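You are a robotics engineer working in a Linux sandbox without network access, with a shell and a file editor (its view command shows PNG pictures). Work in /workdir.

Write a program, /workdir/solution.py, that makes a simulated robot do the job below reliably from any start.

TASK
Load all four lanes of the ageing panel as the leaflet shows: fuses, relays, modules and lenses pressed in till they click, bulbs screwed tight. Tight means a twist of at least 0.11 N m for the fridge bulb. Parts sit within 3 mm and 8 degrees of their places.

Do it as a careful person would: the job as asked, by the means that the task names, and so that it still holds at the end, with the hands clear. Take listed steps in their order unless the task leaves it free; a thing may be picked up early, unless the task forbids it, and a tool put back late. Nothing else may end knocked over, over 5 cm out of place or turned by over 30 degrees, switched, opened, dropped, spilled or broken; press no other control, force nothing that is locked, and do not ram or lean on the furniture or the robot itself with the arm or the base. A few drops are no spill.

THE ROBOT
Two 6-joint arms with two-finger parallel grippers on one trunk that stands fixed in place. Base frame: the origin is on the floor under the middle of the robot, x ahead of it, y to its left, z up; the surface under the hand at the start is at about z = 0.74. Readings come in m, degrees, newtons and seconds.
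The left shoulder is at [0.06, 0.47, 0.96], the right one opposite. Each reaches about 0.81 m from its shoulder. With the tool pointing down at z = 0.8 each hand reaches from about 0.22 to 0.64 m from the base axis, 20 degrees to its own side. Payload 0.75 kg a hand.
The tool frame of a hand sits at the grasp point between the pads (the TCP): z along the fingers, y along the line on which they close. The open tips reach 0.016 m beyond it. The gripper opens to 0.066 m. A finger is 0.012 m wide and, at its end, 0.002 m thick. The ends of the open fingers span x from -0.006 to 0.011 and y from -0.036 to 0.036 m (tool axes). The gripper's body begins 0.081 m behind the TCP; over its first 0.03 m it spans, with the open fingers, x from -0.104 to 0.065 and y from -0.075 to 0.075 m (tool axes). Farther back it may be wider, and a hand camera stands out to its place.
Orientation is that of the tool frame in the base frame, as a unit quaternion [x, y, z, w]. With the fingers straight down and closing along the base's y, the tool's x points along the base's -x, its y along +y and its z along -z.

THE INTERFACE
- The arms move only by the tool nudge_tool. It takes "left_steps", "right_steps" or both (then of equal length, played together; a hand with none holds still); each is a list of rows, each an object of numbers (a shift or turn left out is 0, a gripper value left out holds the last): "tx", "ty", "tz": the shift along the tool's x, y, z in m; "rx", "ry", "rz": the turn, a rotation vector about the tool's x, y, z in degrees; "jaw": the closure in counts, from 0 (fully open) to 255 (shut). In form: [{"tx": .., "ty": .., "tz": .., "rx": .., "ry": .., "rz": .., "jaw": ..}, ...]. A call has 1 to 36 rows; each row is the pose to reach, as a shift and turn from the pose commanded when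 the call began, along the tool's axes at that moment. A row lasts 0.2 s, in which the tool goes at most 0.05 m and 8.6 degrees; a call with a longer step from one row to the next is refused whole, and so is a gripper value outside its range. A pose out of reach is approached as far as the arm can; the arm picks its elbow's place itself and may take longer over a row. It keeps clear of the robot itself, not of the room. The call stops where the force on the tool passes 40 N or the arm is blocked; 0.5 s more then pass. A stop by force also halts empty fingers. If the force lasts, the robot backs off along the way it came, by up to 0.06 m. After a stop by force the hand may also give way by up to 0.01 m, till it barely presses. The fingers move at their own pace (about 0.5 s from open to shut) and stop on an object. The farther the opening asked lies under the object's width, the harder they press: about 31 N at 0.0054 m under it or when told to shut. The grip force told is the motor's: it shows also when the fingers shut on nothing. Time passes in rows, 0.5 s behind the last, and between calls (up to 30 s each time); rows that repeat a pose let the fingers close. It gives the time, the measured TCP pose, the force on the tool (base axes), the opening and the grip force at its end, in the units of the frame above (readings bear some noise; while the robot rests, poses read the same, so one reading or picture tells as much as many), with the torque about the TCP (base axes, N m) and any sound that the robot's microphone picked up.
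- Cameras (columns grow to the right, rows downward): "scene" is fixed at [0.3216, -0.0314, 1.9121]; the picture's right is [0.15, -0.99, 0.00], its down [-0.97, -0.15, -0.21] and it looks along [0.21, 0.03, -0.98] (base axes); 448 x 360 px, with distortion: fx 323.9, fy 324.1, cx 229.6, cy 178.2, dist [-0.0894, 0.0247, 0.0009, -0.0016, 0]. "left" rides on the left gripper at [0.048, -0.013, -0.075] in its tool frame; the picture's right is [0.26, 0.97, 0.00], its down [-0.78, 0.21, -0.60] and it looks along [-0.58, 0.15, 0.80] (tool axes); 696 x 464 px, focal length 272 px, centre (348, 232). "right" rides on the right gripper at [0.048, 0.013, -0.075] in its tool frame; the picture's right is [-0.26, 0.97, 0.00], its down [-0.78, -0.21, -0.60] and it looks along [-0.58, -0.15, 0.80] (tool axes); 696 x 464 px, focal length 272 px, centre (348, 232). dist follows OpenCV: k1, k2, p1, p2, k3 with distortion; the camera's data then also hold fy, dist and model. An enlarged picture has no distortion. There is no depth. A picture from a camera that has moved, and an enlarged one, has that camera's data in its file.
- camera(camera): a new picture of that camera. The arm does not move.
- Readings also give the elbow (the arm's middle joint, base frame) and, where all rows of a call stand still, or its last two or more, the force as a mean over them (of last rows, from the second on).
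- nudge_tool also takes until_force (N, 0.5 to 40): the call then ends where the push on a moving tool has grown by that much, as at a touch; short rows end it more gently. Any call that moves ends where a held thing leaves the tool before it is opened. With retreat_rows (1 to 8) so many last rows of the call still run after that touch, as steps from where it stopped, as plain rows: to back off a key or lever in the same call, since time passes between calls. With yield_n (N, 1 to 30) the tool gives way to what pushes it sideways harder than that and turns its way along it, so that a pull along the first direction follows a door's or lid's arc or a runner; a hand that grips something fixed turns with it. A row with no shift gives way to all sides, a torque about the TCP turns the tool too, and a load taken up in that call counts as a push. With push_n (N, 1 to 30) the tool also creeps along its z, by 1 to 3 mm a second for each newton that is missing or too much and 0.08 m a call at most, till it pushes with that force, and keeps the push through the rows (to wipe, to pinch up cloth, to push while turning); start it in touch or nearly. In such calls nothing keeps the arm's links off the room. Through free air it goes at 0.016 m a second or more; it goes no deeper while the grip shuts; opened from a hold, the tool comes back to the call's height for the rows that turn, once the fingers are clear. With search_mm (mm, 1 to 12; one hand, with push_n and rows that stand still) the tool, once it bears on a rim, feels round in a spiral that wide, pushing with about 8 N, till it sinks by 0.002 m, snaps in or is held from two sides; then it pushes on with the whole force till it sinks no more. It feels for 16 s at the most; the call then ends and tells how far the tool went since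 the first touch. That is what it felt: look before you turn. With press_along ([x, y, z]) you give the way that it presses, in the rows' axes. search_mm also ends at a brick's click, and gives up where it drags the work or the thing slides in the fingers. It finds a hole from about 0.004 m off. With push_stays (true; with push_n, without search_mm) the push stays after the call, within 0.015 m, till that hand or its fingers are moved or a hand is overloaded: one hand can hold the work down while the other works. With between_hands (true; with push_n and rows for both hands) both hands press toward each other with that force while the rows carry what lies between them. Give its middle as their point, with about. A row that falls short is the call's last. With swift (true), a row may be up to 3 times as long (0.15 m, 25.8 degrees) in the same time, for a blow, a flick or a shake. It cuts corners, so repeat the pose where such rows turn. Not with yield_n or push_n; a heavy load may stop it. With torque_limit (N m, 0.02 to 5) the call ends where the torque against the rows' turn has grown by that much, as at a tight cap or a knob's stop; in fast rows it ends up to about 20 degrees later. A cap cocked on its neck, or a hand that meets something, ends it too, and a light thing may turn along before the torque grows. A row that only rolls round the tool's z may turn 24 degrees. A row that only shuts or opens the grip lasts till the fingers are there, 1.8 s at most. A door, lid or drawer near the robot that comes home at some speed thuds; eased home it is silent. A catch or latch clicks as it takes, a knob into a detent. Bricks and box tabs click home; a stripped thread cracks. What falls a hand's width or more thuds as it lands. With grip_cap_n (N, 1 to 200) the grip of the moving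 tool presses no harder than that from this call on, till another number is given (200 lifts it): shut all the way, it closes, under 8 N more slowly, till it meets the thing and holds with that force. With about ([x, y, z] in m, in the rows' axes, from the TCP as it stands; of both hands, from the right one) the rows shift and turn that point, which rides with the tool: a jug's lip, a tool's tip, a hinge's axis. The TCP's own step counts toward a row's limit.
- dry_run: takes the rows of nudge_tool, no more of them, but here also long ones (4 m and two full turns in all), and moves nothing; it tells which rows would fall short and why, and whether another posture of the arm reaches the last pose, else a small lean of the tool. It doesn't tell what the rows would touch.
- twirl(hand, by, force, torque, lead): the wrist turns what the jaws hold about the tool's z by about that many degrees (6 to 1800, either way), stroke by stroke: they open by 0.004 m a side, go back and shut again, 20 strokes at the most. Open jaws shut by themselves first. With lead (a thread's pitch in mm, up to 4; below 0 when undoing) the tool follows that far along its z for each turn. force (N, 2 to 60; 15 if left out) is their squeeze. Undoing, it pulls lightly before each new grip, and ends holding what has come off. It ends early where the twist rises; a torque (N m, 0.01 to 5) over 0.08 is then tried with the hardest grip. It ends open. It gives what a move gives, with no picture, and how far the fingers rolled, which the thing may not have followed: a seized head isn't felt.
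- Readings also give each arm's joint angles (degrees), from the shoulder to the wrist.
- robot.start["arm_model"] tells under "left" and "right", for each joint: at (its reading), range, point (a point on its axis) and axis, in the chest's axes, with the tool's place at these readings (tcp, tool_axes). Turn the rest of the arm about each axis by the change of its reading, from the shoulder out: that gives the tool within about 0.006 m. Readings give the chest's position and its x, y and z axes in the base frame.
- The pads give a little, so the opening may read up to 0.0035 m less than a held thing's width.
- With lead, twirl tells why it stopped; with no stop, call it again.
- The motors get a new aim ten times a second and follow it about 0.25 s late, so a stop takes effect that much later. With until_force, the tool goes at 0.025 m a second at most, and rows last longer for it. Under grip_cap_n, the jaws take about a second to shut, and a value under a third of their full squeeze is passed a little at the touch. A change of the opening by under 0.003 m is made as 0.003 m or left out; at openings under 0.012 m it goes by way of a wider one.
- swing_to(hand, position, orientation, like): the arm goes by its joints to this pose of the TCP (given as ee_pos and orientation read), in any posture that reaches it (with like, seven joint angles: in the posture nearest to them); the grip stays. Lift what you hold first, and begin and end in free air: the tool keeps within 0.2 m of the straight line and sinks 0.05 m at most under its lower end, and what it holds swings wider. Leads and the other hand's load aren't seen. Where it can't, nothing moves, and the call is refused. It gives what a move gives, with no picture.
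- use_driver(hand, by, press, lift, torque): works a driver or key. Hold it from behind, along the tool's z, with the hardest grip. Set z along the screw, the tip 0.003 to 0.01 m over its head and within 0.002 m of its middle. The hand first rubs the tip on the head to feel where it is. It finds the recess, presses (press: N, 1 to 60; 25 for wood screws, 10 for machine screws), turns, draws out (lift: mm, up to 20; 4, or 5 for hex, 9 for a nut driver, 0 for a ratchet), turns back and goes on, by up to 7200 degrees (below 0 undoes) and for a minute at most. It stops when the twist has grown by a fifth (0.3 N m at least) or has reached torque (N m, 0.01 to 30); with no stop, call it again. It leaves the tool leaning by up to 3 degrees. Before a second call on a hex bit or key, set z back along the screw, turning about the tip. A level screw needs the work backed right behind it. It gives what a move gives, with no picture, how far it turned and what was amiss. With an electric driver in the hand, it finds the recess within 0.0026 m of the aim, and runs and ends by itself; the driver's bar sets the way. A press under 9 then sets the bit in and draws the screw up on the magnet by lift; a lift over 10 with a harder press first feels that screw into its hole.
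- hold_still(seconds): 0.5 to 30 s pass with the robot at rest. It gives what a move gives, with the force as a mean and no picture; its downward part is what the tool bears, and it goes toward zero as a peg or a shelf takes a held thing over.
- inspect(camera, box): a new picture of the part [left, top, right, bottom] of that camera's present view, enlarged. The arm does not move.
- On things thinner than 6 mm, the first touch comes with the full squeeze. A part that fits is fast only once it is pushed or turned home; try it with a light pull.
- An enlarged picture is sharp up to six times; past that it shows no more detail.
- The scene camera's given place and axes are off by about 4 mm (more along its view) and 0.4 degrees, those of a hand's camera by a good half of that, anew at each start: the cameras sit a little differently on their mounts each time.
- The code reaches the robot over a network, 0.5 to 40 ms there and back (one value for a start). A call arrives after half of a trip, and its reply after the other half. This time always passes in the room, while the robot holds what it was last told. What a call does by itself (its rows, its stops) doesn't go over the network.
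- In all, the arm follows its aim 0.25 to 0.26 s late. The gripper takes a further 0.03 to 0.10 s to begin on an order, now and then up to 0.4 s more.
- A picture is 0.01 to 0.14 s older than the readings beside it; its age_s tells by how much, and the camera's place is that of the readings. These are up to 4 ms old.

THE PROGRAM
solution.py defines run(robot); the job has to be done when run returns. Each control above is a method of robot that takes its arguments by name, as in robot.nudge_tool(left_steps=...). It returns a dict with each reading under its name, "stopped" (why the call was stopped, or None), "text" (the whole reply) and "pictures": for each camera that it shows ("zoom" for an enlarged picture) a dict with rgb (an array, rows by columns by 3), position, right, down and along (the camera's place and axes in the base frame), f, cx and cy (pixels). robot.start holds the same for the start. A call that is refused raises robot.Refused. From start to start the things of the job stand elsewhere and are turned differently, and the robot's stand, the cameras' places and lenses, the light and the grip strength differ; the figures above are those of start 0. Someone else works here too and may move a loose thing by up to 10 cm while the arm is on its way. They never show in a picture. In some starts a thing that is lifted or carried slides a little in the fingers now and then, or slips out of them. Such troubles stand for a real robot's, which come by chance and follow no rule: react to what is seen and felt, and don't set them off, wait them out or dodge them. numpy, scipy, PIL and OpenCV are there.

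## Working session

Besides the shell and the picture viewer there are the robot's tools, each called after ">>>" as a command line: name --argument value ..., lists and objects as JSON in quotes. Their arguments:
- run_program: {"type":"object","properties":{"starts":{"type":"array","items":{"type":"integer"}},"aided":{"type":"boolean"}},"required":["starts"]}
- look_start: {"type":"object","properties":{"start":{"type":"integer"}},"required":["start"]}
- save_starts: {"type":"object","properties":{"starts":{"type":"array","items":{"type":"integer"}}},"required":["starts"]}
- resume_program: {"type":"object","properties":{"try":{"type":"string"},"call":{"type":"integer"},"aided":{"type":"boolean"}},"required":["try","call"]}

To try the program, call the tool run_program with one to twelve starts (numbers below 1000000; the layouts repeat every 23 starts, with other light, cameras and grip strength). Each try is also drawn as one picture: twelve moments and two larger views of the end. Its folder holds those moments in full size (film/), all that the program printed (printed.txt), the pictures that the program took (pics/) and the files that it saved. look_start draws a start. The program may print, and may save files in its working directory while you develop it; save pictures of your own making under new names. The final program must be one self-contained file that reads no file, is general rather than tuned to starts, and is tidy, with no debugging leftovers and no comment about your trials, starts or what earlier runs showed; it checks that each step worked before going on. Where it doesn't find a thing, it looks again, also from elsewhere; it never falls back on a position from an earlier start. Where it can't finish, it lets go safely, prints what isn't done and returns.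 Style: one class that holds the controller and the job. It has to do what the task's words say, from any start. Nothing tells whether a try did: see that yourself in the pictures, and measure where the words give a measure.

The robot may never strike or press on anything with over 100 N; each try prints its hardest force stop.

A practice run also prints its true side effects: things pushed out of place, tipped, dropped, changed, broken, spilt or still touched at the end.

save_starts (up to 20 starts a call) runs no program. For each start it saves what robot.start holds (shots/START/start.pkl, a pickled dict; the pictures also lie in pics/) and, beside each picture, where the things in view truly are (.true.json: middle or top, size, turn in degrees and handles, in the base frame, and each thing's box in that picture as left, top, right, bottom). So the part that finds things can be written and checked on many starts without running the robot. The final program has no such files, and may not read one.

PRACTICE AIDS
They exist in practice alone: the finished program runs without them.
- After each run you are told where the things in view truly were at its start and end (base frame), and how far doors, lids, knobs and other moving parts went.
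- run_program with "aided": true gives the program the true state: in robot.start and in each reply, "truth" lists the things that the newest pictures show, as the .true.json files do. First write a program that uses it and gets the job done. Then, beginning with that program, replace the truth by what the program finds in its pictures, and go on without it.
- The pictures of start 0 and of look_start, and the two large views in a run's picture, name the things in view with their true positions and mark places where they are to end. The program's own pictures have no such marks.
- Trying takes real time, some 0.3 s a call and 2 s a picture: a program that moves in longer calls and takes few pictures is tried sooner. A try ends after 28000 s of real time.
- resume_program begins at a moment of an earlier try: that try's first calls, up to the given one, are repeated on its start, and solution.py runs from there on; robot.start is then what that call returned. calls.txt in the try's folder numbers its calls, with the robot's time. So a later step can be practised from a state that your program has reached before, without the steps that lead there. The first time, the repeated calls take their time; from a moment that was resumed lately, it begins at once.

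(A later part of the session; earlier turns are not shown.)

View /workdir/runs/051_start506/film.png

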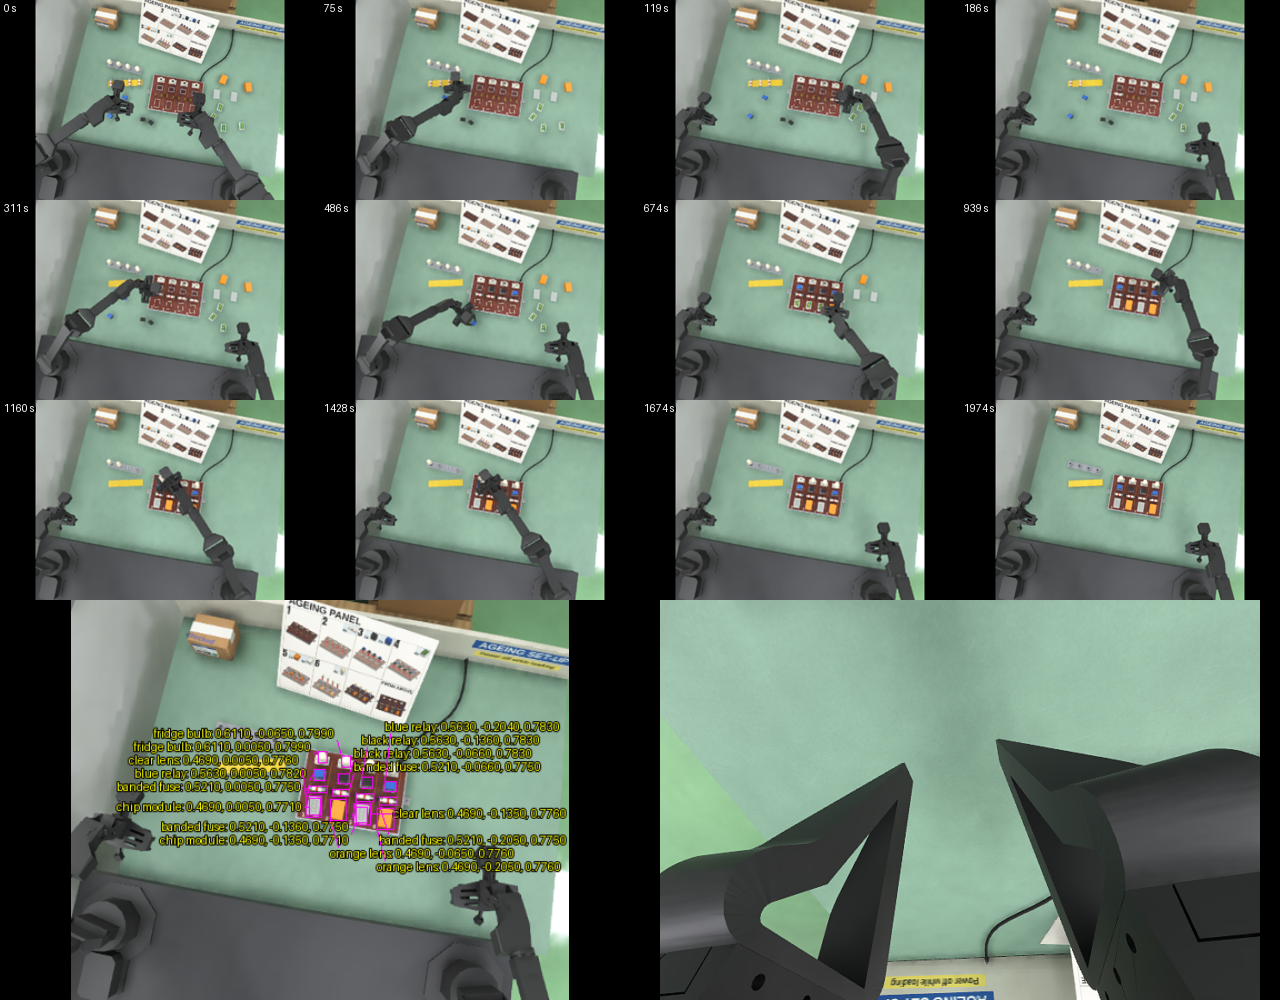

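```bash
cd /workdir && cat dev/tr.py | head -30; grep -n "TROUBLE\|=====" runs/051_start515/dev.txt | head -40
```

```text
import sys,glob,re,ast
# tr.py run start... : installs with troubles
def seated(n,c,y):
    X={'fuse':(0.521,0.775),'relay':(0.563,0.7825),'module':(0.469,0.771),'lens':(0.469,0.776),'bulb':(0.611,0.799)}.get(n.split()[-1])
    return X and abs(c[0]-X[0])<0.002 and abs(c[2]-X[1])<0.0015
for st in sys.argv[2:]:
    R='/workdir/runs/%03d_start%s'%(int(sys.argv[1]),st); print('---',st,open(R+'/printed.txt').read().strip()); line='';n=0;kind='';last=''
    def flush():
        if 'T-' in line or 'none' in line or 'DROP' in line or 'ref' in line: print(line[:int(__import__('os').environ.get('W',520))])
    for l in open(R+'/dev.txt'):
        w=l.split()
        if not w: continue
        if w[0][0]=='#': n=int(w[0][1:])
        elif w[0]=='=====': flush(); line='%s:'%' '.join(w[1:]); kind=w[-2]; last=''
        elif w[0]=='PLAN':
            m=re.search(r'(left|right)() from \[(.*?)\] yaw (\S+) lean (\S+) .* to (\S+)',l)
            line+=' #%d'%n+(' none' if not m else '%s%s(%s)%s/%s>%s'%(m[1][0],m[2],','.join('%.0f'%(float(x)*1e3) for x in m[3].split()),m[4],m[5],m[6][0]))
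        elif w[0]=='TROUBLE': line+=' T-'+w[1]
        elif w[0]=='NOTE': line+=' DROP' if w[1]=='DROP' else ' '+' '.join(w[1:5])
        elif w[0]=='TRUTH':
            t=str([([round(x*1e3) for x in c],int(y),ti) for nm,c,y,ti in ast.literal_eval(l.strip()[6:]) if kind in nm and not seated(nm,c,y)]).replace(' ','')
            if t!=last and t!='[]': line+=t
            last=t
    flush()
39:   ===== fuse 3
105:   ===== fuse 2
192:   ===== fuse 1
264:   ===== fuse 0
309:   ===== blue relay 3
425:   TROUBLE home
441:   TROUBLE carry
459:   TROUBLE carry
505:   ===== black relay 2
625:   ===== black relay 1
682:   ===== blue relay 0
738:   ===== module 3
776:   ===== module 2
809:   ===== module 1
863:   ===== module 0
909:   ===== orange lens 3
950:   ===== clear lens 2
1004:   ===== orange lens 1
1054:   ===== clear lens 0
1094:   ===== bulb 3
1283:   ===== bulb 2
1456:   ===== bulb 1
1705:   ===== bulb 0
```

```bash
cd /workdir && sed -n 360,505p runs/051_start515/dev.txt | cut -c1-190
```

```text
   pressed 12 [ 0.33 -0.04 -5.19 -0.08  0.06  0.15]
   sight 245 panel ('0.74 670', array([-0.36,  0.59, -0.36,  0.03, -0.17,  0.06]))
   held blue relay 0.90 0.62 [-0.29 -1.03  0.67 -1.62 -0.24 -0.34] at [ 555.8 -205.8  785.2] 
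   after [-0.07 -0.86  2.01  0.48  0.89 -0.21]
   #246 nu r 6  t 383.4 p 562.6 -201.8 795.4 F -6 -1 25 M 0.22 0.16 -0.12 w 21.0 26.7 
   pressed 20 [-0.23 -0.07 -1.49 -0.42 -0.09  0.23]
   sight 247 panel ('0.74 663', array([-0.31,  0.45, -0.35,  0.07, -0.12,  0.09]))
   held blue relay 0.84 0.69 [ 0.14  1.13 -0.77  0.76  1.01  0.77] at [ 555.8 -204.7  782.9] 
   after [-0.31  0.38 -0.14  0.85  1.78  0.77]
   #248 nu r 2  t 384.7 p 562.3 -201.6 796.0 F 6 4 2 M -0.38 0.08 0.01 w 21.0 27.6 
   #249 nu r 1  t 385.6 p 563.1 -203.0 795.8 F 6 3 0 M -0.11 0.18 0.08 w 33.0 0.0 
   #250 nu r 6  t 387.4 p 563.5 -202.8 827.1 F 1 2 -5 M 0.12 -0.12 -0.04 w 33.0 0.1 
   sight 251 panel ('0.77 692', array([ 0.15,  0.54, -0.42,  0.03, -0.03, -0.01]))
   home blue relay 0.98 0.97 [-0.37 -0.53  0.85  0.17  4.18  0.71] at [ 554.7 -205.2  784.1] 
   #252 nu r 1  t 388.7 p 564.1 -203.1 828.7 F 6 2 -4 M 0.1 -0.01 -0.01 w 3.8 0.0 
   #253 nu r 4  t 390.1 p 559.3 -195.9 818.4 F -2 0 0 M -0.05 -0.14 0.05 w 3.8 0.0 
   al [ 1.57 -0.85  3.25  0.13 -0.41  0.1 ]
   #254 nu r 2  t 391.0 p 561.5 -196.2 818.3 F 0 -1 2 M -0.02 0.21 0.0 w 3.8 0.1 
   al [-0.89 -0.42  3.    0.32  0.27  0.04]
   #255 nu r 5  t 392.6 p 561.2 -196.4 814.2 F 1 0 3 M -0.1 0.12 0.05 w 3.8 0.1 
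   #256 nu r 6  t 394.3 p 561.5 -196.4 813.7 F -7 -3 17 M 0.08 -0.03 -0.1 w 3.8 0.1 
   pressed 12 [ 0.23 -0.03 -0.47 -0.15  0.17  0.04]
   #257 nu r 6  t 396.1 p 561.6 -196.6 813.3 F -3 -1 26 M -0.01 0.2 -0.06 w 3.8 0.0 
   pressed 19 [ 0.35 -0.32 -0.93 -0.33  0.02  0.01]
   #258 nu r 6  t 397.8 p 561.3 -196.5 813.0 F 2 1 31 M 0.02 0.13 -0.11 w 3.6 0.0 
   pressed 24 [ 0.03 -0.29 -1.25 -0.5   0.02  0.09]
   #259 nu r 3  t 398.9 p 560.8 -196.3 813.9 F -5 -3 -1 M -0.05 -0.05 0.01 w 3.8 0.0 
   #260 nu r 4  t 400.3 p 561.4 -196.9 837.2 F 4 2 -3 M 0.0 -0.2 -0.03 w 3.8 0.0 
   #261 nu r 1  t 401.2 p 561.0 -197.1 837.5 F 3 1 -4 M 0.0 -0.19 0.0 w 39.9 0.0 
   sight 262 panel ('0.82 737', array([ 0.36,  0.62, -0.46,  0.06,  0.02, -0.03]))
   home blue relay 0.98 0.95 [-0.6  -0.7   1.09 -0.48  2.61  0.67] at [ 554.2 -205.3  784.5] 
   #263 nu r 1  t 402.5 p 561.1 -197.1 837.9 F 3 1 -4 M -0.01 -0.13 0.01 w 3.8 0.0 
   #264 nu r 5  t 404.1 p 558.5 -198.0 818.2 F -6 -2 1 M -0.05 -0.04 0.02 w 3.8 0.0 
   al [ 2.18  0.73  2.74  0.14 -0.55  0.06]
   #265 nu r 2  t 405.0 p 560.3 -198.2 818.0 F -5 -3 1 M -0.04 0.17 -0.01 w 3.8 0.1 
   al [0.15 1.07 2.39 0.4  0.04 0.07]
   #266 nu r 5  t 406.6 p 560.0 -198.4 813.8 F -6 -2 3 M 0.03 0.06 -0.01 w 3.8 0.3 
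   #267 nu r 6  t 408.3 p 560.4 -198.4 813.3 F -7 -4 18 M 0.1 -0.02 -0.1 w 3.6 0.1 
   pressed 12 [ 0.41 -0.05 -0.53 -0.09 -0.07 -0.01]
   #268 nu r 6  t 410.0 p 560.9 -198.4 813.3 F 2 1 26 M -0.01 0.3 -0.04 w 3.4 0.0 
   pressed 19 [ 0.88 -0.11 -0.54 -0.25 -0.06  0.  ]
   #269 nu r 6  t 411.8 p 560.7 -198.4 813.3 F -6 -3 28 M 0.07 -0.04 -0.13 w 3.4 0.0 
   pressed 24 [ 0.7  -0.2  -0.59 -0.43 -0.21 -0.03]
   #270 nu r 3  t 412.9 p 562.0 -198.6 815.3 F -7 -4 0 M 0.02 -0.22 0.02 w 3.8 0.1 
   #271 nu r 4  t 414.3 p 560.0 -197.0 833.6 F 2 0 -5 M 0.03 -0.17 -0.05 w 3.8 0.1 
   #272 nu r 1  t 415.2 p 560.3 -197.1 834.5 F 1 1 -5 M -0.02 -0.19 -0.01 w 39.7 0.0 
   sight 273 panel ('0.81 731', array([ 0.27,  0.54, -0.45,  0.06, -0.07, -0.03]))
   home blue relay 0.97 0.95 [-0.01 -0.46  0.32 -0.08  0.29  0.41] at [ 555.1 -205.2  783.6] 
   #274 nu r 1  t 416.5 p 560.7 -197.2 835.1 F 2 0 -3 M 0.13 -0.09 -0.04 w 3.4 0.0 
   #275 nu r 5  t 418.1 p 561.3 -197.0 819.2 F 0 1 3 M -0.13 0.12 0.05 w 3.4 0.2 
   al [ 1.3   0.16  4.58  0.12 -0.43 -0.2 ]
   #276 nu r 2  t 419.0 p 562.1 -197.5 819.3 F -10 -4 2 M 0.04 0.05 0.02 w 3.4 0.1 
   al [ 0.45  0.73  4.62  0.22 -0.2  -0.16]
   #277 nu r 5  t 420.5 p 562.2 -197.7 813.4 F 3 1 6 M -0.08 0.17 -0.02 w 3.2 0.1 
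   #278 nu r 6  t 422.3 p 562.4 -197.8 813.1 F -4 -2 18 M 0.03 0.09 -0.07 w 3.2 0.2 
   pressed 12 [ 0.25 -0.13 -0.34 -0.01 -0.16 -0.04]
   #279 nu r 6  t 424.0 p 562.5 -197.7 813.0 F -7 -4 24 M 0.13 -0.06 -0.14 w 3.2 0.1 
   pressed 19 [ 0.28 -0.11 -0.44 -0.25 -0.06 -0.01]
   #280 nu r 6  t 425.8 p 562.7 -197.8 812.7 F 2 2 31 M 0.01 0.37 -0.09 w 3.2 0.2 
   pressed 24 [ 0.51 -0.2  -0.74 -0.25 -0.09  0.16]
   #281 nu r 3  t 426.9 p 562.4 -197.6 813.8 F -6 -1 1 M 0.0 -0.16 0.01 w 3.4 0.0 
   #282 nu r 4  t 428.2 p 563.1 -197.4 836.9 F 6 3 -4 M 0.02 -0.16 -0.01 w 3.4 0.0 
   #283 nu r 1  t 429.2 p 563.1 -197.4 837.2 F 7 3 -3 M -0.02 -0.17 -0.04 w 40.3 0.1 
   sight 284 panel ('0.84 757', array([ 0.29,  0.47, -0.35,  0.05, -0.02,  0.03]))
   home blue relay 0.99 0.99 [-0.58 -0.59  0.7  -0.42  2.79  0.59] at [ 554.3 -205.2  783.9] 
   TROUBLE home
   TRUTH []
PLAN blue relay right from [ 0.554 -0.205  0.784] yaw 90 lean 19 q [23, 50, 63, 17, 62, -73] to 3 [ 0.555 -0.205  0.783] yaw 90 lean 20 q [23, 48, 67, 17, 57, -74]
   #286 nu r 5  t 431.2 p 562.4 -205.1 824.9 F -6 -3 1 M 0.01 -0.17 -0.04 w 33.4 0.0 
   sight 287 panel ('0.79 712', array([ 0.28, -0.15,  0.38,  0.18, -0.01,  0.01]))
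   find blue relay 0.98 0.96 [-0.2  -0.12 -0.93  2.79 -0.58 -0.71] at [ 554.1 -205.4  783. ] 
   #288 nu r 7  t 433.4 p 560.3 -205.5 797.1 F 1 0 3 M -0.11 0.15 0.08 w 33.4 0.1 
   al [-1.    1.05 -1.6   0.19  0.24  0.08]
   #289 nu r 2  t 434.4 p 559.0 -205.0 794.8 F -7 -2 2 M -0.01 -0.11 0.02 w 33.4 0.1 
   al [ 0.35  0.56  0.67  0.26 -0.01  0.04]
   #290 nu r 1 {'grip_cap_n': 200} t 435.3 p 560.1 -204.9 795.3 F -1 -1 2 M -0.12 -0.07 0.03 w 21.2 27.6 
   held blue relay 0.88 0.84 [-0.42  1.13  0.22  1.6  -0.61  1.26] at [ 554.6 -204.2  783.2] 
   #292 nu r 3  t 436.6 p 559.8 -205.0 796.7 F 9 5 -21 M 0.22 -0.55 -0.08 w 21.2 26.5 
   #293 nu r 2  t 437.5 p 560.2 -205.0 796.4 F 3 1 -3 M -0.16 0.04 0.02 w 21.2 26.9 
   #294 nu r 1  t 438.5 p 560.1 -204.7 796.6 F 2 1 -1 M -0.07 0.02 0.07 w 33.2 0.0 
   #295 nu r 5  t 440.0 p 560.9 -205.1 826.0 F 2 1 -4 M -0.02 -0.18 0.0 w 33.2 0.0 
   TROUBLE carry
   TRUTH []
   #297 nu r 1  t 440.8 p 561.0 -205.1 826.4 F 3 2 -4 M 0.01 -0.17 -0.04 w 33.2 0.1 
   #298 nu r 7  t 442.7 p 562.0 -205.0 865.2 F 3 1 -4 M 0.1 -0.14 -0.04 w 33.2 0.0 
PLAN blue relay right from [ 0.554 -0.205  0.784] yaw 92 lean 28 q [20, 49, 69, 28, 57, -84] to 3 [ 0.555 -0.205  0.783] yaw 90 lean 25 q [21, 48, 70, 24, 55, -79]
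   #299 nu r 6  t 444.5 p 560.1 -207.1 825.9 F 2 0 3 M -0.12 0.09 0.07 w 33.2 0.1 
   sight 300 panel ('0.79 712', array([ 0.26,  0.47,  0.1 , -0.05,  0.  , -0.04]))
   find blue relay 0.99 0.97 [-0.38 -0.27  0.16 -1.73  0.1  -0.95] at [ 554.1 -204.8  784.3] 
   #301 nu r 7  t 446.8 p 557.9 -203.8 796.8 F 0 0 3 M -0.1 0.15 0.11 w 33.2 0.1 
   al [ 0.28 -1.41 -1.11  0.13 -0.   -0.06]
   #302 nu r 2  t 447.7 p 558.0 -205.3 796.1 F -5 -2 2 M 0.07 0.01 0.0 w 33.2 0.0 
   al [ 0.33  0.26 -0.25  0.8  -0.02 -0.16]
   #303 nu r 1 {'grip_cap_n': 200} t 448.7 p 558.8 -205.3 795.8 F -1 -2 2 M 0.0 0.14 0.07 w 21.4 27.1 
   held blue relay 0.89 0.76 [-0.27  0.16 -0.58  2.16 -1.68  0.05] at [ 554.4 -204.7  783.7] 
   #305 nu r 3  t 449.9 p 558.3 -205.3 797.3 F 7 6 -20 M 0.22 -0.55 -0.11 w 21.2 27.1 
   #306 nu r 2  t 450.9 p 558.8 -205.3 797.0 F 2 0 -2 M -0.1 -0.26 -0.06 w 21.2 26.7 
   #307 nu r 1  t 451.6 p 558.8 -204.9 797.2 F 2 1 -2 M -0.04 -0.07 -0.05 w 33.4 0.1 
   #308 nu r 5  t 453.1 p 561.5 -204.6 829.5 F 12 4 -4 M 0.05 0.13 0.01 w 33.4 0.0 
   TROUBLE carry
   TRUTH []
   #310 nu r 1  t 453.9 p 561.5 -204.8 829.6 F 8 3 -4 M 0.06 0.02 -0.03 w 33.4 0.1 
   #311 nu r 7  t 455.9 p 562.9 -204.7 868.7 F 2 2 -5 M 0.08 -0.14 -0.05 w 33.4 0.0 
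PLAN blue relay right from [ 0.554 -0.205  0.785] yaw 91 lean 13 q [26, 49, 64, 9, 60, -68] to 3 [ 0.555 -0.205  0.783] yaw 90 lean 10 q [27, 50, 61, 6, 63, -64]
   #312 nu r 6  t 457.6 p 559.9 -197.3 831.8 F -4 -2 1 M -0.03 0.17 0.0 w 33.4 0.1 
   sight 313 panel ('0.81 728', array([ 0.27,  0.53, -0.51,  0.11, -0.02,  0.01]))
   find blue relay 1.00 0.98 [-0.56 -1.    0.57 -2.95  0.3  -1.49] at [ 553.7 -205.9  785.3] 
   #314 nu r 2  t 458.9 p 560.7 -199.4 832.6 F -9 -4 1 M 0.12 -0.13 -0.04 w 33.4 0.1 
   al [-0.38 -1.02 -0.22  0.15  0.26  0.09]
   #315 nu r 7  t 460.8 p 560.6 -200.7 803.5 F 1 1 2 M -0.13 0.14 0.02 w 33.4 0.0 
   al [-0.29  0.4  -2.69  0.1  -0.1   0.28]
   #316 nu r 2  t 461.8 p 560.2 -200.0 800.6 F -7 -4 2 M 0.0 -0.09 0.02 w 33.4 0.0 
   al [ 0.01 -0.28  0.21  0.02  0.04 -0.24]
   #317 nu r 1 {'grip_cap_n': 200} t 462.7 p 560.6 -200.0 800.6 F -5 -3 4 M -0.07 -0.04 0.04 w 21.2 26.7 
   held blue relay 0.94 0.81 [-0.25  0.85 -0.72 -0.61 -1.13 -0.11] at [ 553.8 -205.1  784.5] 
   #319 nu r 3  t 464.0 p 560.1 -200.2 805.3 F 8 4 -14 M 0.26 -0.41 -0.01 w 21.2 26.6 
   #320 nu r 7  t 465.9 p 562.1 -201.6 820.6 F -7 -4 1 M -0.07 -0.08 0.01 w 21.2 26.7 heard: pop
   sight 321 panel ('0.81 730', array([ 0.43, -0.81,  0.72,  0.3 ,  0.05,  0.1 ]))
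   held blue relay 0.94 0.80 [ 0.59  0.62 -0.31  1.2  -1.9  -0.35] at [ 555.2 -205.6  804.6] 
   #322 nu r 5  t 467.8 p 560.9 -202.3 808.2 F -4 -1 1 M -0.14 0.13 0.02 w 21.2 27.4 
   sight 323 panel ('0.81 725', array([ 0.1 ,  0.48, -0.52,  0.06, -0.04,  0.03]))
   held blue relay 0.95 0.67 [ 0.02  0.04 -0.1   0.56 -0.35  0.33] at [ 553.2 -206.6  792.3] 
   al [ 1.95  2.14  0.09  0.13  0.1  -0.44]
   #324 nu r 2  t 469.1 p 564.8 -200.5 812.8 F 14 7 -3 M -0.06 0.11 0.04 w 21.2 26.8 
   al [-1.45  0.73  4.52 -0.24  0.82  0.08]
   #325 nu r 2  t 470.0 p 562.6 -200.6 812.7 F 9 4 -2 M -0.04 -0.04 0.07 w 21.2 27.1 
   al [ 1.1   0.87  4.5  -0.09  0.32  0.1 ]
   #326 nu r 2  t 471.0 p 563.3 -199.7 812.8 F 3 1 -2 M 0.0 0.16 0.03 w 21.2 26.4 
   al [ 0.12  0.11  4.5   0.01  0.74 -0.18]
   #327 nu r 5  t 472.5 p 563.0 -200.0 805.3 F -8 -5 6 M 0.08 -0.07 0.0 w 21.2 27.0 
   sight 328 panel ('0.79 711', array([-0.05,  0.39, -0.2 , -0.  , -0.08,  0.04]))
   held blue relay 0.85 0.61 [-0.11 -0.02  0.12  0.62  0.44 -0.1 ] at [ 555.4 -204.4  789.4] 
   off [ 0.02  0.28  6.33  0.56 -0.1   0.16]
   #329 nu r 6  t 474.6 p 564.3 -199.9 799.6 F 2 0 17 M -0.07 0.27 0.01 w 21.0 26.8 
   pressed 12 [ 1.4   0.04 -5.74 -0.03 -0.15 -0.22]
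   sight 330 panel ('0.77 697', array([-0.33,  0.31,  0.07,  0.04, -0.1 , -0.  ]))
   held blue relay 0.82 0.67 [-0.59 -0.94  1.18 -2.74  2.25  0.11] at [ 556.2 -205.2  784.8] 
   after [-0.18 -1.46  2.09 -2.16  2.03  0.03]
   #331 nu r 6  t 477.1 p 564.2 -199.8 798.3 F -3 -2 26 M 0.09 -0.01 -0.11 w 21.0 26.6 heard: snap
   pressed 20 [-0.17  0.06 -1.28 -0.15  0.17  0.02]
   #332 nu r 2  t 478.0 p 563.7 -199.8 799.0 F 2 1 -3 M -0.14 0.14 -0.01 w 21.0 26.9 
   #333 nu r 1  t 479.0 p 564.0 -200.4 799.0 F 2 1 -1 M -0.05 -0.05 0.04 w 33.0 0.0 
   #334 nu r 5  t 480.5 p 564.7 -200.8 828.7 F 2 1 -4 M 0.12 -0.14 -0.01 w 33.0 0.0 
   sight 335 panel ('0.81 732', array([ 0.26,  0.52, -0.61,  0.05, -0.02,  0.06]))
   home blue relay 0.97 0.96 [-0.13 -0.63  1.29 -1.37  5.16  0.07] at [ 554.9 -205.2  784.7] 
   ===== black relay 2
```

```bash
cd /workdir && sed -n 335,362p runs/051_start515/dev.txt | cut -c1-190; sed -n 240,248p runs/051_start515/calls.txt | cut -c1-250; grep -l "pop" runs/04[2-9]*/dev.txt runs/05*/dev.txt
```

```text
   #230 nu r 7  t 365.0 p 351.5 6.3 774.2 F 0 0 2 M -0.17 0.06 0.09 w 32.8 0.1 
   al [-0.25  1.24 -0.82  0.26 -0.09  0.3 ]
   #231 nu r 2  t 365.9 p 350.2 6.4 772.3 F -4 -4 2 M -0.07 0.06 -0.04 w 32.8 0.0 
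   al [ 0.95  1.26  1.12  0.44  0.13 -0.14]
   #232 nu r 2  t 366.9 p 350.7 6.9 772.9 F 1 1 -3 M -0.13 0.17 0.02 w 32.8 0.0 
   al [ 0.5   0.57  0.46  0.02 -0.17  0.47]
   #233 nu r 1 {'grip_cap_n': 200} t 367.8 p 351.1 7.7 773.3 F 3 6 -1 M -0.18 0.07 0.08 w 21.0 27.6 
   held blue relay 0.96 0.57 [-0.42  1.04  0.92 -0.5  -0.66  0.86] at [347.4  -0.4 757.8] 
   #235 nu r 3  t 369.1 p 353.9 7.8 787.9 F 2 2 -4 M 0.16 -0.02 -0.01 w 21.0 26.8 
   #236 nu r 19  t 373.4 p 564.9 -203.5 822.9 F -2 -1 2 M -0.09 0.09 0.02 w 21.0 26.5 
   sight 237 panel ('0.77 693', array([ 0.25,  0.83, -0.56,  0.04, -0.12,  0.03]))
   held blue relay 0.90 0.81 [ 0.27 -0.22  0.29  0.69 -1.47 -1.69] at [ 558.3 -206.5  810. ] 
   #238 nu r 5  t 375.4 p 561.7 -202.1 809.0 F 1 0 2 M -0.07 0.15 0.04 w 21.0 27.3 
   sight 239 panel ('0.77 690', array([ 0.07,  0.96, -0.3 ,  0.05, -0.16,  0.05]))
   held blue relay 0.85 0.66 [ 0.09  0.28 -0.12 -1.85  1.99  0.56] at [ 554.8 -204.8  796.4] 
   al [ 2.06  1.61  4.    1.98 -2.16 -0.49]
   #240 nu r 2  t 376.7 p 562.9 -201.0 808.7 F 2 2 2 M -0.15 0.11 0.06 w 21.0 26.8 
   al [ 0.53  0.14  3.75  1.4  -1.91 -0.11]
   #241 nu r 2  t 377.6 p 562.6 -201.6 806.0 F 2 1 2 M -0.13 0.09 0.06 w 21.0 26.6 
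   al [-0.1   0.34  1.04  1.21 -1.54 -0.22]
   #242 nu r 5  t 379.2 p 562.5 -201.9 802.0 F -8 -3 6 M 0.05 -0.13 -0.02 w 21.0 26.9 
   sight 243 panel ('0.76 680', array([-0.11,  0.69, -0.42,  0.03, -0.11,  0.03]))
   held blue relay 0.89 0.65 [-0.14 -0.36  0.4   3.41 -0.61 -0.32] at [ 555.7 -204.8  789.8] 
   off [ 0.19  0.67  6.46  2.16  1.07 -0.08]
   #244 nu r 6  t 381.3 p 562.8 -201.9 796.8 F 2 2 16 M 0.03 0.33 -0.02 w 21.0 26.9 
   pressed 12 [ 0.33 -0.04 -5.19 -0.08  0.06  0.15]
   sight 245 panel ('0.74 670', array([-0.36,  0.59, -0.36,  0.03, -0.17,  0.06]))
   held blue relay 0.90 0.62 [-0.29 -1.03  0.67 -1.62 -0.24 -0.34] at [ 555.8 -205.8  785.2] 
240 376.7 s nudge_tool
241 377.6 s nudge_tool
242 379.2 s nudge_tool
243 379.2 s camera
244 381.3 s nudge_tool
245 381.3 s camera
246 383.4 s nudge_tool
247 383.4 s camera
248 384.7 s nudge_tool
runs/042_start24/dev.txt
runs/044_start12/dev.txt
runs/046_start506/dev.txt
runs/051_start515/dev.txt
```

```bash
cd /workdir && python3 dev/tr.py 51 506 511 513 514 515 516; grep -n -B22 -A6 "TROUBLE" runs/051_start511/dev.txt | cut -c1-190 | head -90
```

```text
--- 506 All four lanes are loaded.
--- 511 All four lanes are loaded.
fuse 3: #28l(561,136,753)-3/40>0 #65r(520,7,781)90/40>3 T-carry #112r(522,7,788)90/45>3
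black relay 2: #311r(440,101,758)82/40>2 T-find #318r(327,85,758)86/30>2
--- 513 All four lanes are loaded.
clear lens 2: #554r(680,-324,751)1/25>2 T-lens
--- 514 All four lanes are loaded.
blue relay 3: #236l(500,232,758)-106/15>N #255r(349,-0,758)1/20>3 T-find #263r(340,-80,758)95/15>3
--- 515 All four lanes are loaded.
blue relay 3: #209l(483,159,758)-54/15>N #224r(348,1,757)89/15>3 T-home #283r(554,-205,784)90/19>3 T-carry #298r(554,-205,784)92/28>3 T-carry #311r(554,-205,785)91/13>3
--- 516 All four lanes are loaded.
111-   #90 nu r 4  t 142.7 p 528.3 -211.2 797.6 F 11 6 -15 M 0.28 0.05 -0.02 w 12.7 28.1 
112-   sight 91 panel ('0.69 617', array([ 0.08,  0.13, -0.06, -0.01,  0.04,  0.08]))
113-   held fuse 0.89 0.85 [ 0.04 -0.42 -0.19  6.06  0.27  0.27] at [ 520.7 -202.9  777.2] 
114-   al [-1.25 -2.44 -3.8  -5.93  0.06 -0.42]
115-   #92 nu r 2  t 143.9 p 527.8 -211.0 797.6 F 17 9 -13 M 0.29 0.09 0.02 w 12.7 27.5 
116-   al [-1.36 -2.04 -3.54 -4.33  0.97 -0.41]
117-   #93 nu r 2  t 144.8 p 527.6 -211.8 799.7 F 12 6 -12 M 0.18 -0.16 -0.18 w 12.7 28.6 
118-   al [-0.88 -0.61 -1.29 -3.23  1.27 -0.46]
119-   #94 nu r 2  t 145.8 p 529.2 -212.8 810.1 F 6 1 -4 M 0.06 -0.01 -0.06 w 12.7 27.5 
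120-   al [ 0.29  1.41  9.11 -2.85  0.84 -0.26]
121-   #95 nu r 2  t 146.7 p 531.8 -211.0 812.9 F 1 -1 -4 M 0.05 -0.01 -0.07 w 12.7 27.9 
122-   al [-1.91  0.02 11.98 -2.25  1.08 -0.2 ]
123-   #96 nu r 2  t 147.6 p 527.3 -211.6 810.1 F 8 3 -5 M 0.0 0.03 0.02 w 12.7 27.9 
124-   al [ 2.11  0.62  9.2  -2.08  0.6  -0.24]
125-   #97 nu r 2  t 148.6 p 530.7 -209.7 813.2 F 2 -1 -4 M 0.07 0.12 0.01 w 12.7 28.2 
126-   al [-0.76 -1.03 12.33 -1.86  0.89 -0.16]
127-   #98 nu r 5  t 150.1 p 527.4 -210.6 801.9 F -5 -1 6 M -0.13 -0.02 -0.01 w 12.7 28.0 
128-   sight 99 panel ('0.74 666', array([-0.12,  0.14,  0.08,  0.07, -0.09, -0.02]))
129-   held fuse 0.91 0.87 [-0.17 -0.34  0.05  1.88 -0.08 -0.08] at [ 521.1 -203.8  782.1] 
130-   off [ 0.16  0.77  7.1   3.72 -1.09  0.44]
131-   #100 nu r 2  t 151.4 p 527.3 -210.6 801.8 F 0 0 0 M 0.04 0.16 0.04 w 12.7 27.8 
132-   #101 nu r 4  t 152.7 p 527.7 -210.4 804.9 F 2 1 -5 M -0.03 -0.16 -0.04 w 12.7 28.1 
133:   TROUBLE carry
134-   TRUTH []
135-   #103 nu r 28  t 158.8 p 524.2 -1.6 813.6 F -12 -9 1 M 0.14 -0.1 -0.05 w 12.7 28.2 
136-   sight 104 panel ('0.86 776', array([-0.25,  0.27, -0.11,  0.07, -0.17, -0.1 ]))
137-   held fuse 0.94 0.88 [-0.02 -0.19  0.12 -0.12 -0.   -0.15] at [519.7   4.7 794.2] 
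138-   #105 nu r 4  t 160.5 p 524.8 -1.6 804.1 F 2 2 2 M -0.21 0.07 0.07 w 12.7 28.0 
139-   sight 106 panel ('0.83 746', array([-0.03, -0.08, -0.25,  0.03, -0.12, -0.14]))
--
461-   #300 nu r 3  t 444.8 p 566.7 -207.6 810.2 F 5 2 1 M -0.1 0.3 0.07 w 20.8 27.6 
462-   #301 nu r 1  t 445.7 p 567.2 -207.5 810.3 F 3 1 -1 M -0.02 0.12 0.09 w 32.9 0.0 
463-   #302 nu r 5  t 447.2 p 566.1 -207.7 840.0 F 2 0 -4 M 0.13 -0.1 -0.04 w 32.9 0.1 
464-   sight 303 panel ('0.81 733', array([-0.03, -0.15, -0.11, -0.03, -0.04, -0.05]))
465-   home blue relay 0.97 0.93 [ 0.21  0.84  2.26 -2.23  0.11  0.82] at [ 563.4 -202.9  784.5] 
466-   #304 nu r 1  t 448.5 p 566.5 -207.4 841.5 F 1 0 -4 M 0.1 -0.13 -0.05 w 3.7 0.1 
467-   #305 nu r 4  t 449.8 p 566.2 -204.6 832.4 F 2 0 3 M -0.05 0.13 0.07 w 3.7 0.0 
468-   al [ 1.2   0.83  6.42  0.3  -0.18 -0.11]
469-   #306 nu r 5  t 451.4 p 565.3 -204.9 825.6 F -11 -4 6 M 0.02 -0.16 -0.08 w 3.7 0.0 
470-   #307 nu r 6  t 453.1 p 566.0 -205.1 824.8 F 2 2 18 M -0.17 0.21 -0.02 w 3.7 0.2 
471-   pressed 12 [ 0.88 -0.35 -0.66 -0.5  -0.21  0.3 ]
472-   #308 nu r 6  t 454.8 p 565.6 -207.1 822.7 F 0 1 24 M -0.1 0.01 -0.07 w 4.0 0.2 heard: snap
473-   pressed 19 [ 0.67 -2.63 -2.53 -1.3  -0.41  0.55]
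474-   #309 nu r 2  t 455.7 p 566.0 -206.8 824.4 F -8 -4 0 M 0.12 -0.13 -0.08 w 3.7 0.0 
475-   #310 nu r 4  t 457.1 p 565.4 -203.1 844.9 F 2 1 -5 M -0.05 -0.19 -0.02 w 3.7 0.0 
476-   #311 nu r 1  t 458.0 p 566.3 -203.9 846.0 F 2 1 -4 M 0.04 -0.14 -0.05 w 39.7 0.0 
477-   sight 312 panel ('0.80 724', array([-0.05, -0.02, -0.2 , -0.02,  0.  , -0.02]))
478-   home blue relay 0.95 0.94 [ 0.31 -0.69  0.64  1.34  1.35  1.03] at [ 563.4 -204.4  783.1] 
479-   ===== black relay 2
480-PLAN black relay right from [0.44  0.101 0.758] yaw 82 lean 40 q [49, 61, 53, 39, 36, -51] to 2 [ 0.563 -0.134  0.782] yaw 90 lean 40 q [20, 53, 65, 50, 56, -89]
481-   #313 nu r 14  t 461.7 p 443.6 92.5 816.6 F -4 -4 2 M -0.09 0.05 0.09 w 32.9 0.2 
482-   find black relay 0.16 0.02 [18.59 -6.7  43.58 11.72 63.98 -2.95] at [458.5  94.  801.6] 
483:   TROUBLE find
484-   TRUTH []
485-   #316 nu l 12  t 465.2 p 270.6 496.9 1003.5 F 1 0 -3 M 0.07 -0.18 -0.01 w 32.9 0.0 
486-   #317 nu r 36  t 473.1 p 390.9 -697.4 992.4 F 5 -5 0 M -0.07 -0.17 -0.07 w 32.9 0.1 
487-   #318 nu r 19  t 477.4 p 86.4 -689.2 1002.8 F 1 -6 1 M -0.14 -0.09 -0.02 w 32.9 0.1 
488-PLAN black relay right from [0.327 0.085 0.758] yaw 86 lean 30 q [58, 49, 73, 28, 33, -40] to 2 [ 0.563 -0.134  0.782] yaw 90 lean 30 q [23, 53, 59, 36, 59, -76]
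489-   #337 nu r 36  t 487.8 p 548.2 -311.6 910.4 F -5 -1 0 M -0.1 0.09 0.05 w 32.9 0.1 
```

```bash
cd /workdir && for f in runs/042_start24 runs/044_start12 runs/046_start506; do echo == $f; grep -n "pop\|=====\|TROUBLE\|snap" $f/dev.txt | grep -B7 -A3 "pop" | cut -c1-160; done
```

```text
== runs/042_start24
522:   #342 nu l 6  t 549.8 p 562.0 15.6 794.8 F 7 -9 28 M 0.41 -0.06 0.11 w 27.0 33.0 heard: snap
529:   ===== module 3
564:   #367 nu r 6  t 591.1 p 469.2 -201.3 791.7 F -5 -4 24 M 0.0 -0.12 0.11 w 24.8 33.1 heard: snap
571:   ===== module 2
598:   #387 nu r 6  t 618.8 p 468.7 -130.2 791.2 F -3 -3 22 M 0.09 -0.13 0.06 w 24.8 33.6 heard: snap
605:   ===== module 1
701:   TROUBLE home
713:   #457 nu r 3  t 703.7 p 468.2 -60.2 808.6 F 2 3 -5 M 0.1 -0.04 0.02 w 24.8 32.4 heard: pop
734:   #468 nu r 6  t 715.7 p 468.0 -59.3 792.5 F 2 1 24 M -0.28 0.08 0.05 w 24.8 33.2 heard: snap
741:   ===== module 0
774:   #491 nu r 6  t 749.4 p 469.6 5.9 793.6 F -2 0 22 M 0.27 0.1 -0.15 w 42.8 33.4 heard: snap
== runs/044_start12
561:   ===== black relay 1
704:   TROUBLE carry
780:   #674 nu r 6  t 1089.4 p 560.8 -68.6 816.2 F -3 -2 25 M 0.01 0.25 0.03 w 3.7 0.1 heard: snap / stops so far: 2, the hardest at 40 N
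787:   ===== blue relay 0
797:   TROUBLE carry
923:   TROUBLE home
1027:   TROUBLE home
1059:   #866 nu l 2  t 1364.0 p 558.6 8.7 838.6 F 6 -10 -7 M -0.03 0.07 0.19 w 27.0 29.5 heard: pop / stops so far: 6, the hardest at 40 N
1094:   #884 nu l 6  t 1382.1 p 555.2 12.0 799.8 F 10 -7 26 M 0.03 -0.58 -0.23 w 27.0 28.6 heard: snap / stops so far: 6, the hardest at 40 N
1101:   ===== blue relay 3
1108:   ===== blue relay 3
== runs/046_start506
406:   ===== black relay 1
457:   #301 nu r 6  t 448.0 p 557.6 -58.0 823.7 F -3 -4 16 M 0.06 -0.22 0.16 w 3.8 0.1 heard: snap
464:   ===== blue relay 0
469:   TROUBLE find
507:   #350 nu l 6  t 513.5 p 555.2 4.0 797.7 F -3 4 28 M 0.34 -0.27 -0.08 w 26.9 28.3 heard: snap
514:   ===== module 3
606:   TROUBLE home
618:   #419 nu r 3  t 603.6 p 469.0 -201.1 805.9 F 1 1 -5 M 0.09 -0.17 0.05 w 25.0 28.2 heard: pop
636:   #429 nu r 6  t 613.6 p 469.0 -200.4 791.8 F -6 -5 19 M 0.11 -0.12 0.06 w 25.0 27.9 heard: snap
643:   ===== module 2
670:   #449 nu r 6  t 640.5 p 471.9 -130.4 790.8 F -4 -4 24 M -0.09 0.0 0.04 w 25.0 28.0 heard: snap
```

```bash
cd /workdir && sed -n 605,741p runs/042_start24/dev.txt | grep -v "sight\|  al " | cut -c1-170
```

```text
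   ===== module 1
PLAN module right cost 2.1 from [ 0.504 -0.334  0.747] yaw -3 lean 15 q [20, 33, 105, -10, 27, 30] to 1 [ 0.467 -0.071  0.771] yaw -1 lean 15 q [49, 48, 67, -12, 53, 54]
   #392 nu r 15  t 626.3 p 509.5 -325.7 790.5 F 7 3 -4 M 0.0 0.16 -0.06 w 36.7 0.0 
   find module 1.00 1.00 [0.19 0.28 0.32 0.   0.   0.03] at [ 504.1 -333.5  746.8] [([0.511, -0.327, 0.746], -92.0, 0)]
   #394 nu r 6  t 628.3 p 508.3 -325.4 769.5 F 1 0 3 M 0.01 0.13 -0.04 w 36.7 0.0 
   #395 nu r 2  t 629.2 p 508.3 -325.4 768.0 F -2 0 3 M -0.12 0.14 -0.01 w 36.7 0.0 
   #396 nu r 1 {'grip_cap_n': 200} t 630.2 p 509.1 -325.7 768.3 F 1 1 2 M -0.02 0.17 -0.02 w 24.8 33.1 
   held module 0.95 0.94 [ 0.75 -0.06  0.07 -0.2  -0.29 -0.06] at [ 504.8 -333.6  746.9] [([0.512, -0.327, 0.747], -92.0, 0)]
   #398 nu r 3  t 631.6 p 508.3 -325.8 782.4 F 0 1 -5 M 0.03 -0.15 0.04 w 24.8 33.3 
   #399 nu r 23  t 636.7 p 464.6 -59.8 814.6 F -4 -4 2 M -0.06 0.15 -0.07 w 24.8 32.8 
   held module 0.94 0.93 [-0.05  0.02  0.09  0.14 -0.22  0.14] at [465.8 -70.5 794. ] [([0.469, -0.065, 0.793], -91.0, 0)]
   #401 nu r 5  t 638.8 p 464.7 -60.1 801.8 F 2 2 3 M -0.12 0.12 -0.03 w 24.8 32.8 
   held module 0.96 0.93 [ 0.01 -0.02 -0.03 -0.15  0.12 -0.14] at [465.6 -70.8 781.1] [([0.469, -0.065, 0.78], -90.0, 0)]
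   #403 nu r 2  t 640.3 p 464.7 -59.7 801.4 F 0 0 0 M -0.18 0.06 -0.02 w 24.8 33.5 
   #404 nu r 2  t 641.2 p 464.9 -59.9 801.3 F -2 -1 1 M -0.13 0.05 -0.01 w 24.8 32.7 
   #405 nu r 2  t 642.2 p 465.8 -59.7 801.3 F 1 1 0 M -0.19 0.06 -0.01 w 24.8 32.7 
   #406 nu r 5  t 643.7 p 465.1 -60.3 795.5 F 0 0 3 M 0.0 0.08 -0.05 w 24.8 32.6 
   held module 0.96 0.95 [-0.    0.02  0.    0.05  0.04 -0.03] at [465.8 -70.9 774.7] [([0.469, -0.065, 0.774], -90.0, 1)]
   off [-0.67 -0.15  3.86  0.42  0.41  0.02]
   #408 nu r 6  t 646.1 p 465.2 -60.1 793.0 F -3 -3 15 M 0.03 -0.13 0.07 w 24.8 33.1 
   pressed 12 [ 0.09  0.25 -2.52  0.14 -0.   -0.21]
   held module 0.95 0.91 [ 0.17 -0.06 -0.16 -0.09 -0.14  0.23] at [466.1 -70.7 772. ] [([0.469, -0.065, 0.771], -90.0, 1)]
   after [-0.3  -0.22  1.18  0.49  0.32 -0.08]
   #410 nu r 6  t 648.4 p 465.7 -59.8 791.8 F -1 -3 24 M 0.02 -0.13 0.08 w 24.8 32.7 
   pressed 20 [ 0.31  0.38 -1.25  0.24  0.37 -0.08]
   held module 0.95 0.92 [-0.01 -0.03  0.42 -0.36 -0.98  0.03] at [466.4 -70.4 771.2] [([0.469, -0.065, 0.771], -90.0, 0)]
   after [-0.1   0.07  0.5   0.31 -0.39 -0.14]
   #412 nu r 2  t 649.8 p 465.8 -60.2 792.3 F -4 -4 -3 M 0.03 -0.28 0.04 w 24.8 32.8 
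   #413 nu r 1  t 650.6 p 466.0 -59.4 792.4 F 4 5 -1 M -0.15 0.07 0.01 w 36.7 0.1 
   #414 nu r 4  t 651.9 p 465.8 -58.3 813.4 F 3 3 -4 M 0.07 -0.13 0.05 w 36.7 0.0 
   home module 1.00 0.97 [-0.63  0.09  1.26 -0.11  0.41 -0.38] at [466.  -70.9 772.5] [([0.469, -0.065, 0.771], -90.0, 0)]
   #416 nu r 1  t 653.5 p 466.1 -57.7 814.6 F 6 8 -4 M -0.08 0.11 -0.02 w 3.7 0.0 
   #417 nu r 4  t 654.9 p 470.0 -61.0 804.6 F -5 -6 2 M -0.11 0.12 -0.04 w 3.7 0.0 
   #418 nu r 2  t 655.9 p 470.3 -60.5 804.4 F -2 -3 1 M -0.17 0.07 0.02 w 3.7 0.1 
   #419 nu r 2  t 656.8 p 471.6 -58.7 804.8 F 1 2 0 M -0.18 0.03 -0.01 w 3.7 0.0 
   #420 nu r 5  t 658.4 p 470.4 -60.0 797.8 F -2 -3 1 M 0.09 -0.08 0.01 w 3.7 0.0 
   #421 nu r 6  t 660.1 p 470.4 -59.8 797.0 F -2 -1 15 M -0.21 0.16 -0.03 w 3.5 0.0 
   pressed 12 [-0.01  0.24 -0.82  0.11  0.    0.02]
   #422 nu r 6  t 661.9 p 470.4 -59.7 796.9 F 2 0 22 M -0.15 0.03 0.05 w 3.5 0.1 
   pressed 19 [-0.01  0.34 -0.92  0.11  0.    0.02]
   #423 nu r 6  t 663.6 p 470.5 -59.6 796.7 F 4 4 30 M -0.36 0.21 0.02 w 3.5 0.0 
   pressed 24 [ 0.06  0.41 -1.09  0.01  0.11 -0.11]
   #424 nu r 3  t 664.8 p 471.0 -59.1 797.9 F 4 3 -1 M -0.13 0.08 -0.01 w 3.7 0.0 
   #425 nu r 4  t 666.1 p 471.3 -60.8 820.6 F 2 1 -4 M 0.18 -0.07 -0.04 w 3.7 0.0 
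   #426 nu r 1  t 667.0 p 471.2 -60.5 821.0 F 4 4 -4 M -0.09 0.1 -0.03 w 39.8 0.0 
   home module 0.97 0.97 [-0.35 -0.07  1.03 -0.51  0.17 -0.5 ] at [466.  -71.  772.1] [([0.469, -0.065, 0.771], -90.0, 0)]
   #428 nu r 1  t 668.7 p 471.7 -59.5 822.5 F 4 4 -4 M 0.09 -0.1 0.02 w 3.2 0.1 
   #429 nu r 5  t 670.2 p 471.0 -60.0 805.1 F 2 1 3 M -0.06 0.15 -0.05 w 3.2 0.0 
   #430 nu r 5  t 671.8 p 469.5 -61.4 797.5 F -2 -3 2 M 0.02 0.0 -0.01 w 3.2 0.1 
   #431 nu r 6  t 673.5 p 469.6 -61.2 797.0 F 3 2 16 M -0.21 0.21 -0.03 w 3.2 0.1 
   pressed 12 [ 0.1  0.2 -0.5 -0.  -0.   0. ]
   #432 nu r 6  t 675.2 p 469.6 -61.0 796.8 F 2 1 23 M -0.24 0.15 0.03 w 3.2 0.1 
   pressed 19 [ 0.1  0.4 -0.7 -0.  -0.   0. ]
   #433 nu r 6  t 677.0 p 469.7 -60.9 796.6 F 4 3 31 M -0.38 0.23 0.01 w 3.2 0.2 
   pressed 24 [ 0.14  0.55 -0.91  0.13  0.12 -0.1 ]
   #434 nu r 3  t 678.1 p 470.4 -60.9 797.4 F 6 6 1 M -0.17 0.13 0.03 w 3.5 0.3 
   #435 nu r 4  t 679.5 p 470.3 -61.4 817.4 F 0 0 -5 M 0.04 -0.13 -0.01 w 3.2 0.0 
   #436 nu r 1  t 680.4 p 470.6 -61.1 818.9 F 4 4 -4 M 0.01 0.04 -0.04 w 40.3 0.1 
   home module 0.98 0.97 [-0.27 -0.13  0.88 -0.76  0.04 -0.59] at [466.2 -71.  771.9] [([0.469, -0.065, 0.771], -90.0, 0)]
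   #438 nu r 1  t 682.0 p 470.7 -60.5 819.6 F 5 3 -3 M -0.06 0.14 -0.06 w 4.5 0.0 
   #439 nu r 5  t 683.6 p 470.5 -60.5 805.7 F 2 2 3 M -0.09 0.18 -0.03 w 4.5 0.0 
   #440 nu r 2  t 684.5 p 470.3 -60.3 804.8 F -4 -4 0 M -0.05 0.01 -0.02 w 4.5 0.0 
   #441 nu r 2  t 685.5 p 472.7 -59.4 805.4 F -1 -1 0 M 0.01 -0.04 0.01 w 4.5 0.1 
   #442 nu r 5  t 687.0 p 471.7 -60.1 798.4 F -2 -3 2 M 0.1 -0.02 0.0 w 4.5 0.0 
   #443 nu r 6  t 688.8 p 471.4 -60.3 797.2 F 2 2 16 M -0.19 0.23 -0.01 w 4.5 0.1 
   pressed 12 [-0.3  -0.24 -1.18 -0.12  0.01 -0.01]
   #444 nu r 6  t 690.5 p 471.4 -60.3 797.0 F 2 1 23 M -0.21 0.15 0.03 w 4.5 0.1 
   pressed 19 [-0.3  -0.24 -1.38 -0.12  0.01 -0.01]
   #445 nu r 6  t 692.3 p 471.5 -60.3 796.9 F 0 0 27 M -0.29 0.1 0.07 w 4.3 0.1 
   pressed 24 [-0.3  -0.24 -1.46 -0.12  0.24 -0.01]
   #446 nu r 3  t 693.4 p 470.7 -60.7 797.9 F -4 -5 -1 M 0.09 -0.11 0.02 w 4.5 0.1 
   #447 nu r 4  t 694.8 p 471.7 -61.9 819.1 F 0 0 -4 M 0.15 -0.03 0.02 w 4.5 0.0 
   #448 nu r 1  t 695.7 p 472.4 -61.1 820.6 F 1 0 -4 M 0.14 -0.04 0.03 w 39.5 0.2 
   home module 0.96 0.95 [-0.3  -0.09  0.96 -0.68  0.11 -0.52] at [466.3 -71.  772.1] [([0.469, -0.065, 0.771], -90.0, 0)]
   TROUBLE home
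   TRUTH []
PLAN module right cost 2.3 from [ 0.466 -0.071  0.772] yaw -1 lean 10 q [47, 51, 61, -7, 60, 50] to 1 [ 0.467 -0.071  0.771] yaw -1 lean 10 q [47, 51, 62, -7, 58, 49]
   #451 nu r 6  t 698.2 p 467.8 -58.8 816.0 F -4 -3 2 M -0.05 -0.03 0.03 w 36.5 0.0 
   find module 0.96 0.98 [-0.18  0.28 -0.19  0.51  0.11  0.35] at [466.1 -70.8 771.9] [([0.469, -0.065, 0.771], -90.0, 0)]
   #453 nu r 6  t 700.4 p 466.9 -59.1 795.7 F -2 -1 2 M 0.05 0.08 -0.02 w 36.5 0.0 
   #454 nu r 2  t 701.4 p 467.8 -59.6 792.9 F 0 1 1 M -0.04 0.17 -0.03 w 36.5 0.0 
   #455 nu r 1 {'grip_cap_n': 200} t 702.3 p 467.9 -60.0 792.9 F -7 -6 1 M 0.2 -0.15 -0.01 w 24.8 32.6 
   held module 0.93 0.91 [ 0.21  0.07 -0.22  0.28 -0.23 -0.05] at [466.3 -70.8 771.7] [([0.469, -0.065, 0.771], -90.0, 0)]
   #457 nu r 3  t 703.7 p 468.2 -60.2 808.6 F 2 3 -5 M 0.1 -0.04 0.02 w 24.8 32.4 heard: pop
   #458 nu r 5  t 705.2 p 469.2 -58.5 815.5 F 1 2 1 M -0.15 0.04 -0.01 w 24.8 33.0 
   held module 0.91 0.89 [ 0.27 -0.06 -0.3   0.4  -0.86  0.27] at [468.1 -69.2 793.9] [([0.47, -0.063, 0.793], -91.0, 1)]
   #460 nu r 5  t 707.3 p 466.7 -58.5 803.4 F 1 1 2 M -0.07 0.16 -0.01 w 24.8 33.1 
   held module 0.94 0.92 [-0.02  0.    0.01  0.02  0.19 -0.02] at [465.1 -69.4 782. ] [([0.468, -0.064, 0.781], -90.0, 1)]
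   #462 nu r 2  t 708.7 p 466.8 -58.0 802.3 F -4 -5 1 M 0.03 -0.04 0.03 w 24.8 33.0 
   #463 nu r 2  t 709.7 p 468.5 -59.8 802.3 F -5 -4 0 M 0.01 0.01 -0.08 w 24.8 32.7 
   #464 nu r 5  t 711.2 p 467.5 -60.1 796.3 F 2 1 4 M -0.07 0.16 -0.03 w 24.8 32.6 
   held module 0.96 0.95 [-0.14  0.08  0.2  -0.32  0.12 -0.23] at [465.6 -71.  775.1] [([0.468, -0.065, 0.774], -90.0, 1)]
   off [-0.88 -0.27  4.14 -0.06  0.5  -0.12]
   #466 nu r 6  t 713.4 p 467.7 -59.7 793.5 F -1 -2 16 M -0.1 0.03 0.04 w 24.8 33.4 
   pressed 12 [ 0.24  0.39 -2.81  0.   -0.12  0.01]
   held module 0.95 0.93 [ 0.06 -0.01 -0.05  0.11 -0.05  0.08] at [465.9 -70.6 772.2] [([0.469, -0.065, 0.772], -90.0, 1)]
   after [-0.53 -0.11  1.49  0.02  0.34  0.02]
   #468 nu r 6  t 715.7 p 468.0 -59.3 792.5 F 2 1 24 M -0.28 0.08 0.05 w 24.8 33.2 heard: snap
   pressed 20 [ 0.25  0.39 -1.   -0.    0.12 -0.  ]
   #469 nu r 2  t 716.6 p 468.1 -59.9 793.0 F -5 -6 -6 M 0.15 -0.29 0.02 w 24.8 33.7 
   #470 nu r 1  t 717.6 p 468.8 -60.1 792.8 F 2 3 0 M -0.09 0.14 -0.02 w 36.7 0.1 
   #471 nu r 4  t 718.9 p 468.8 -60.5 813.4 F 1 1 -4 M 0.07 -0.15 0.07 w 36.7 0.1 
   home module 0.98 0.94 [-0.34  0.06  0.99  0.49  0.14  0.1 ] at [466.4 -70.5 771.9] [([0.469, -0.065, 0.771], -90.0, 0)]
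   ===== module 0
```

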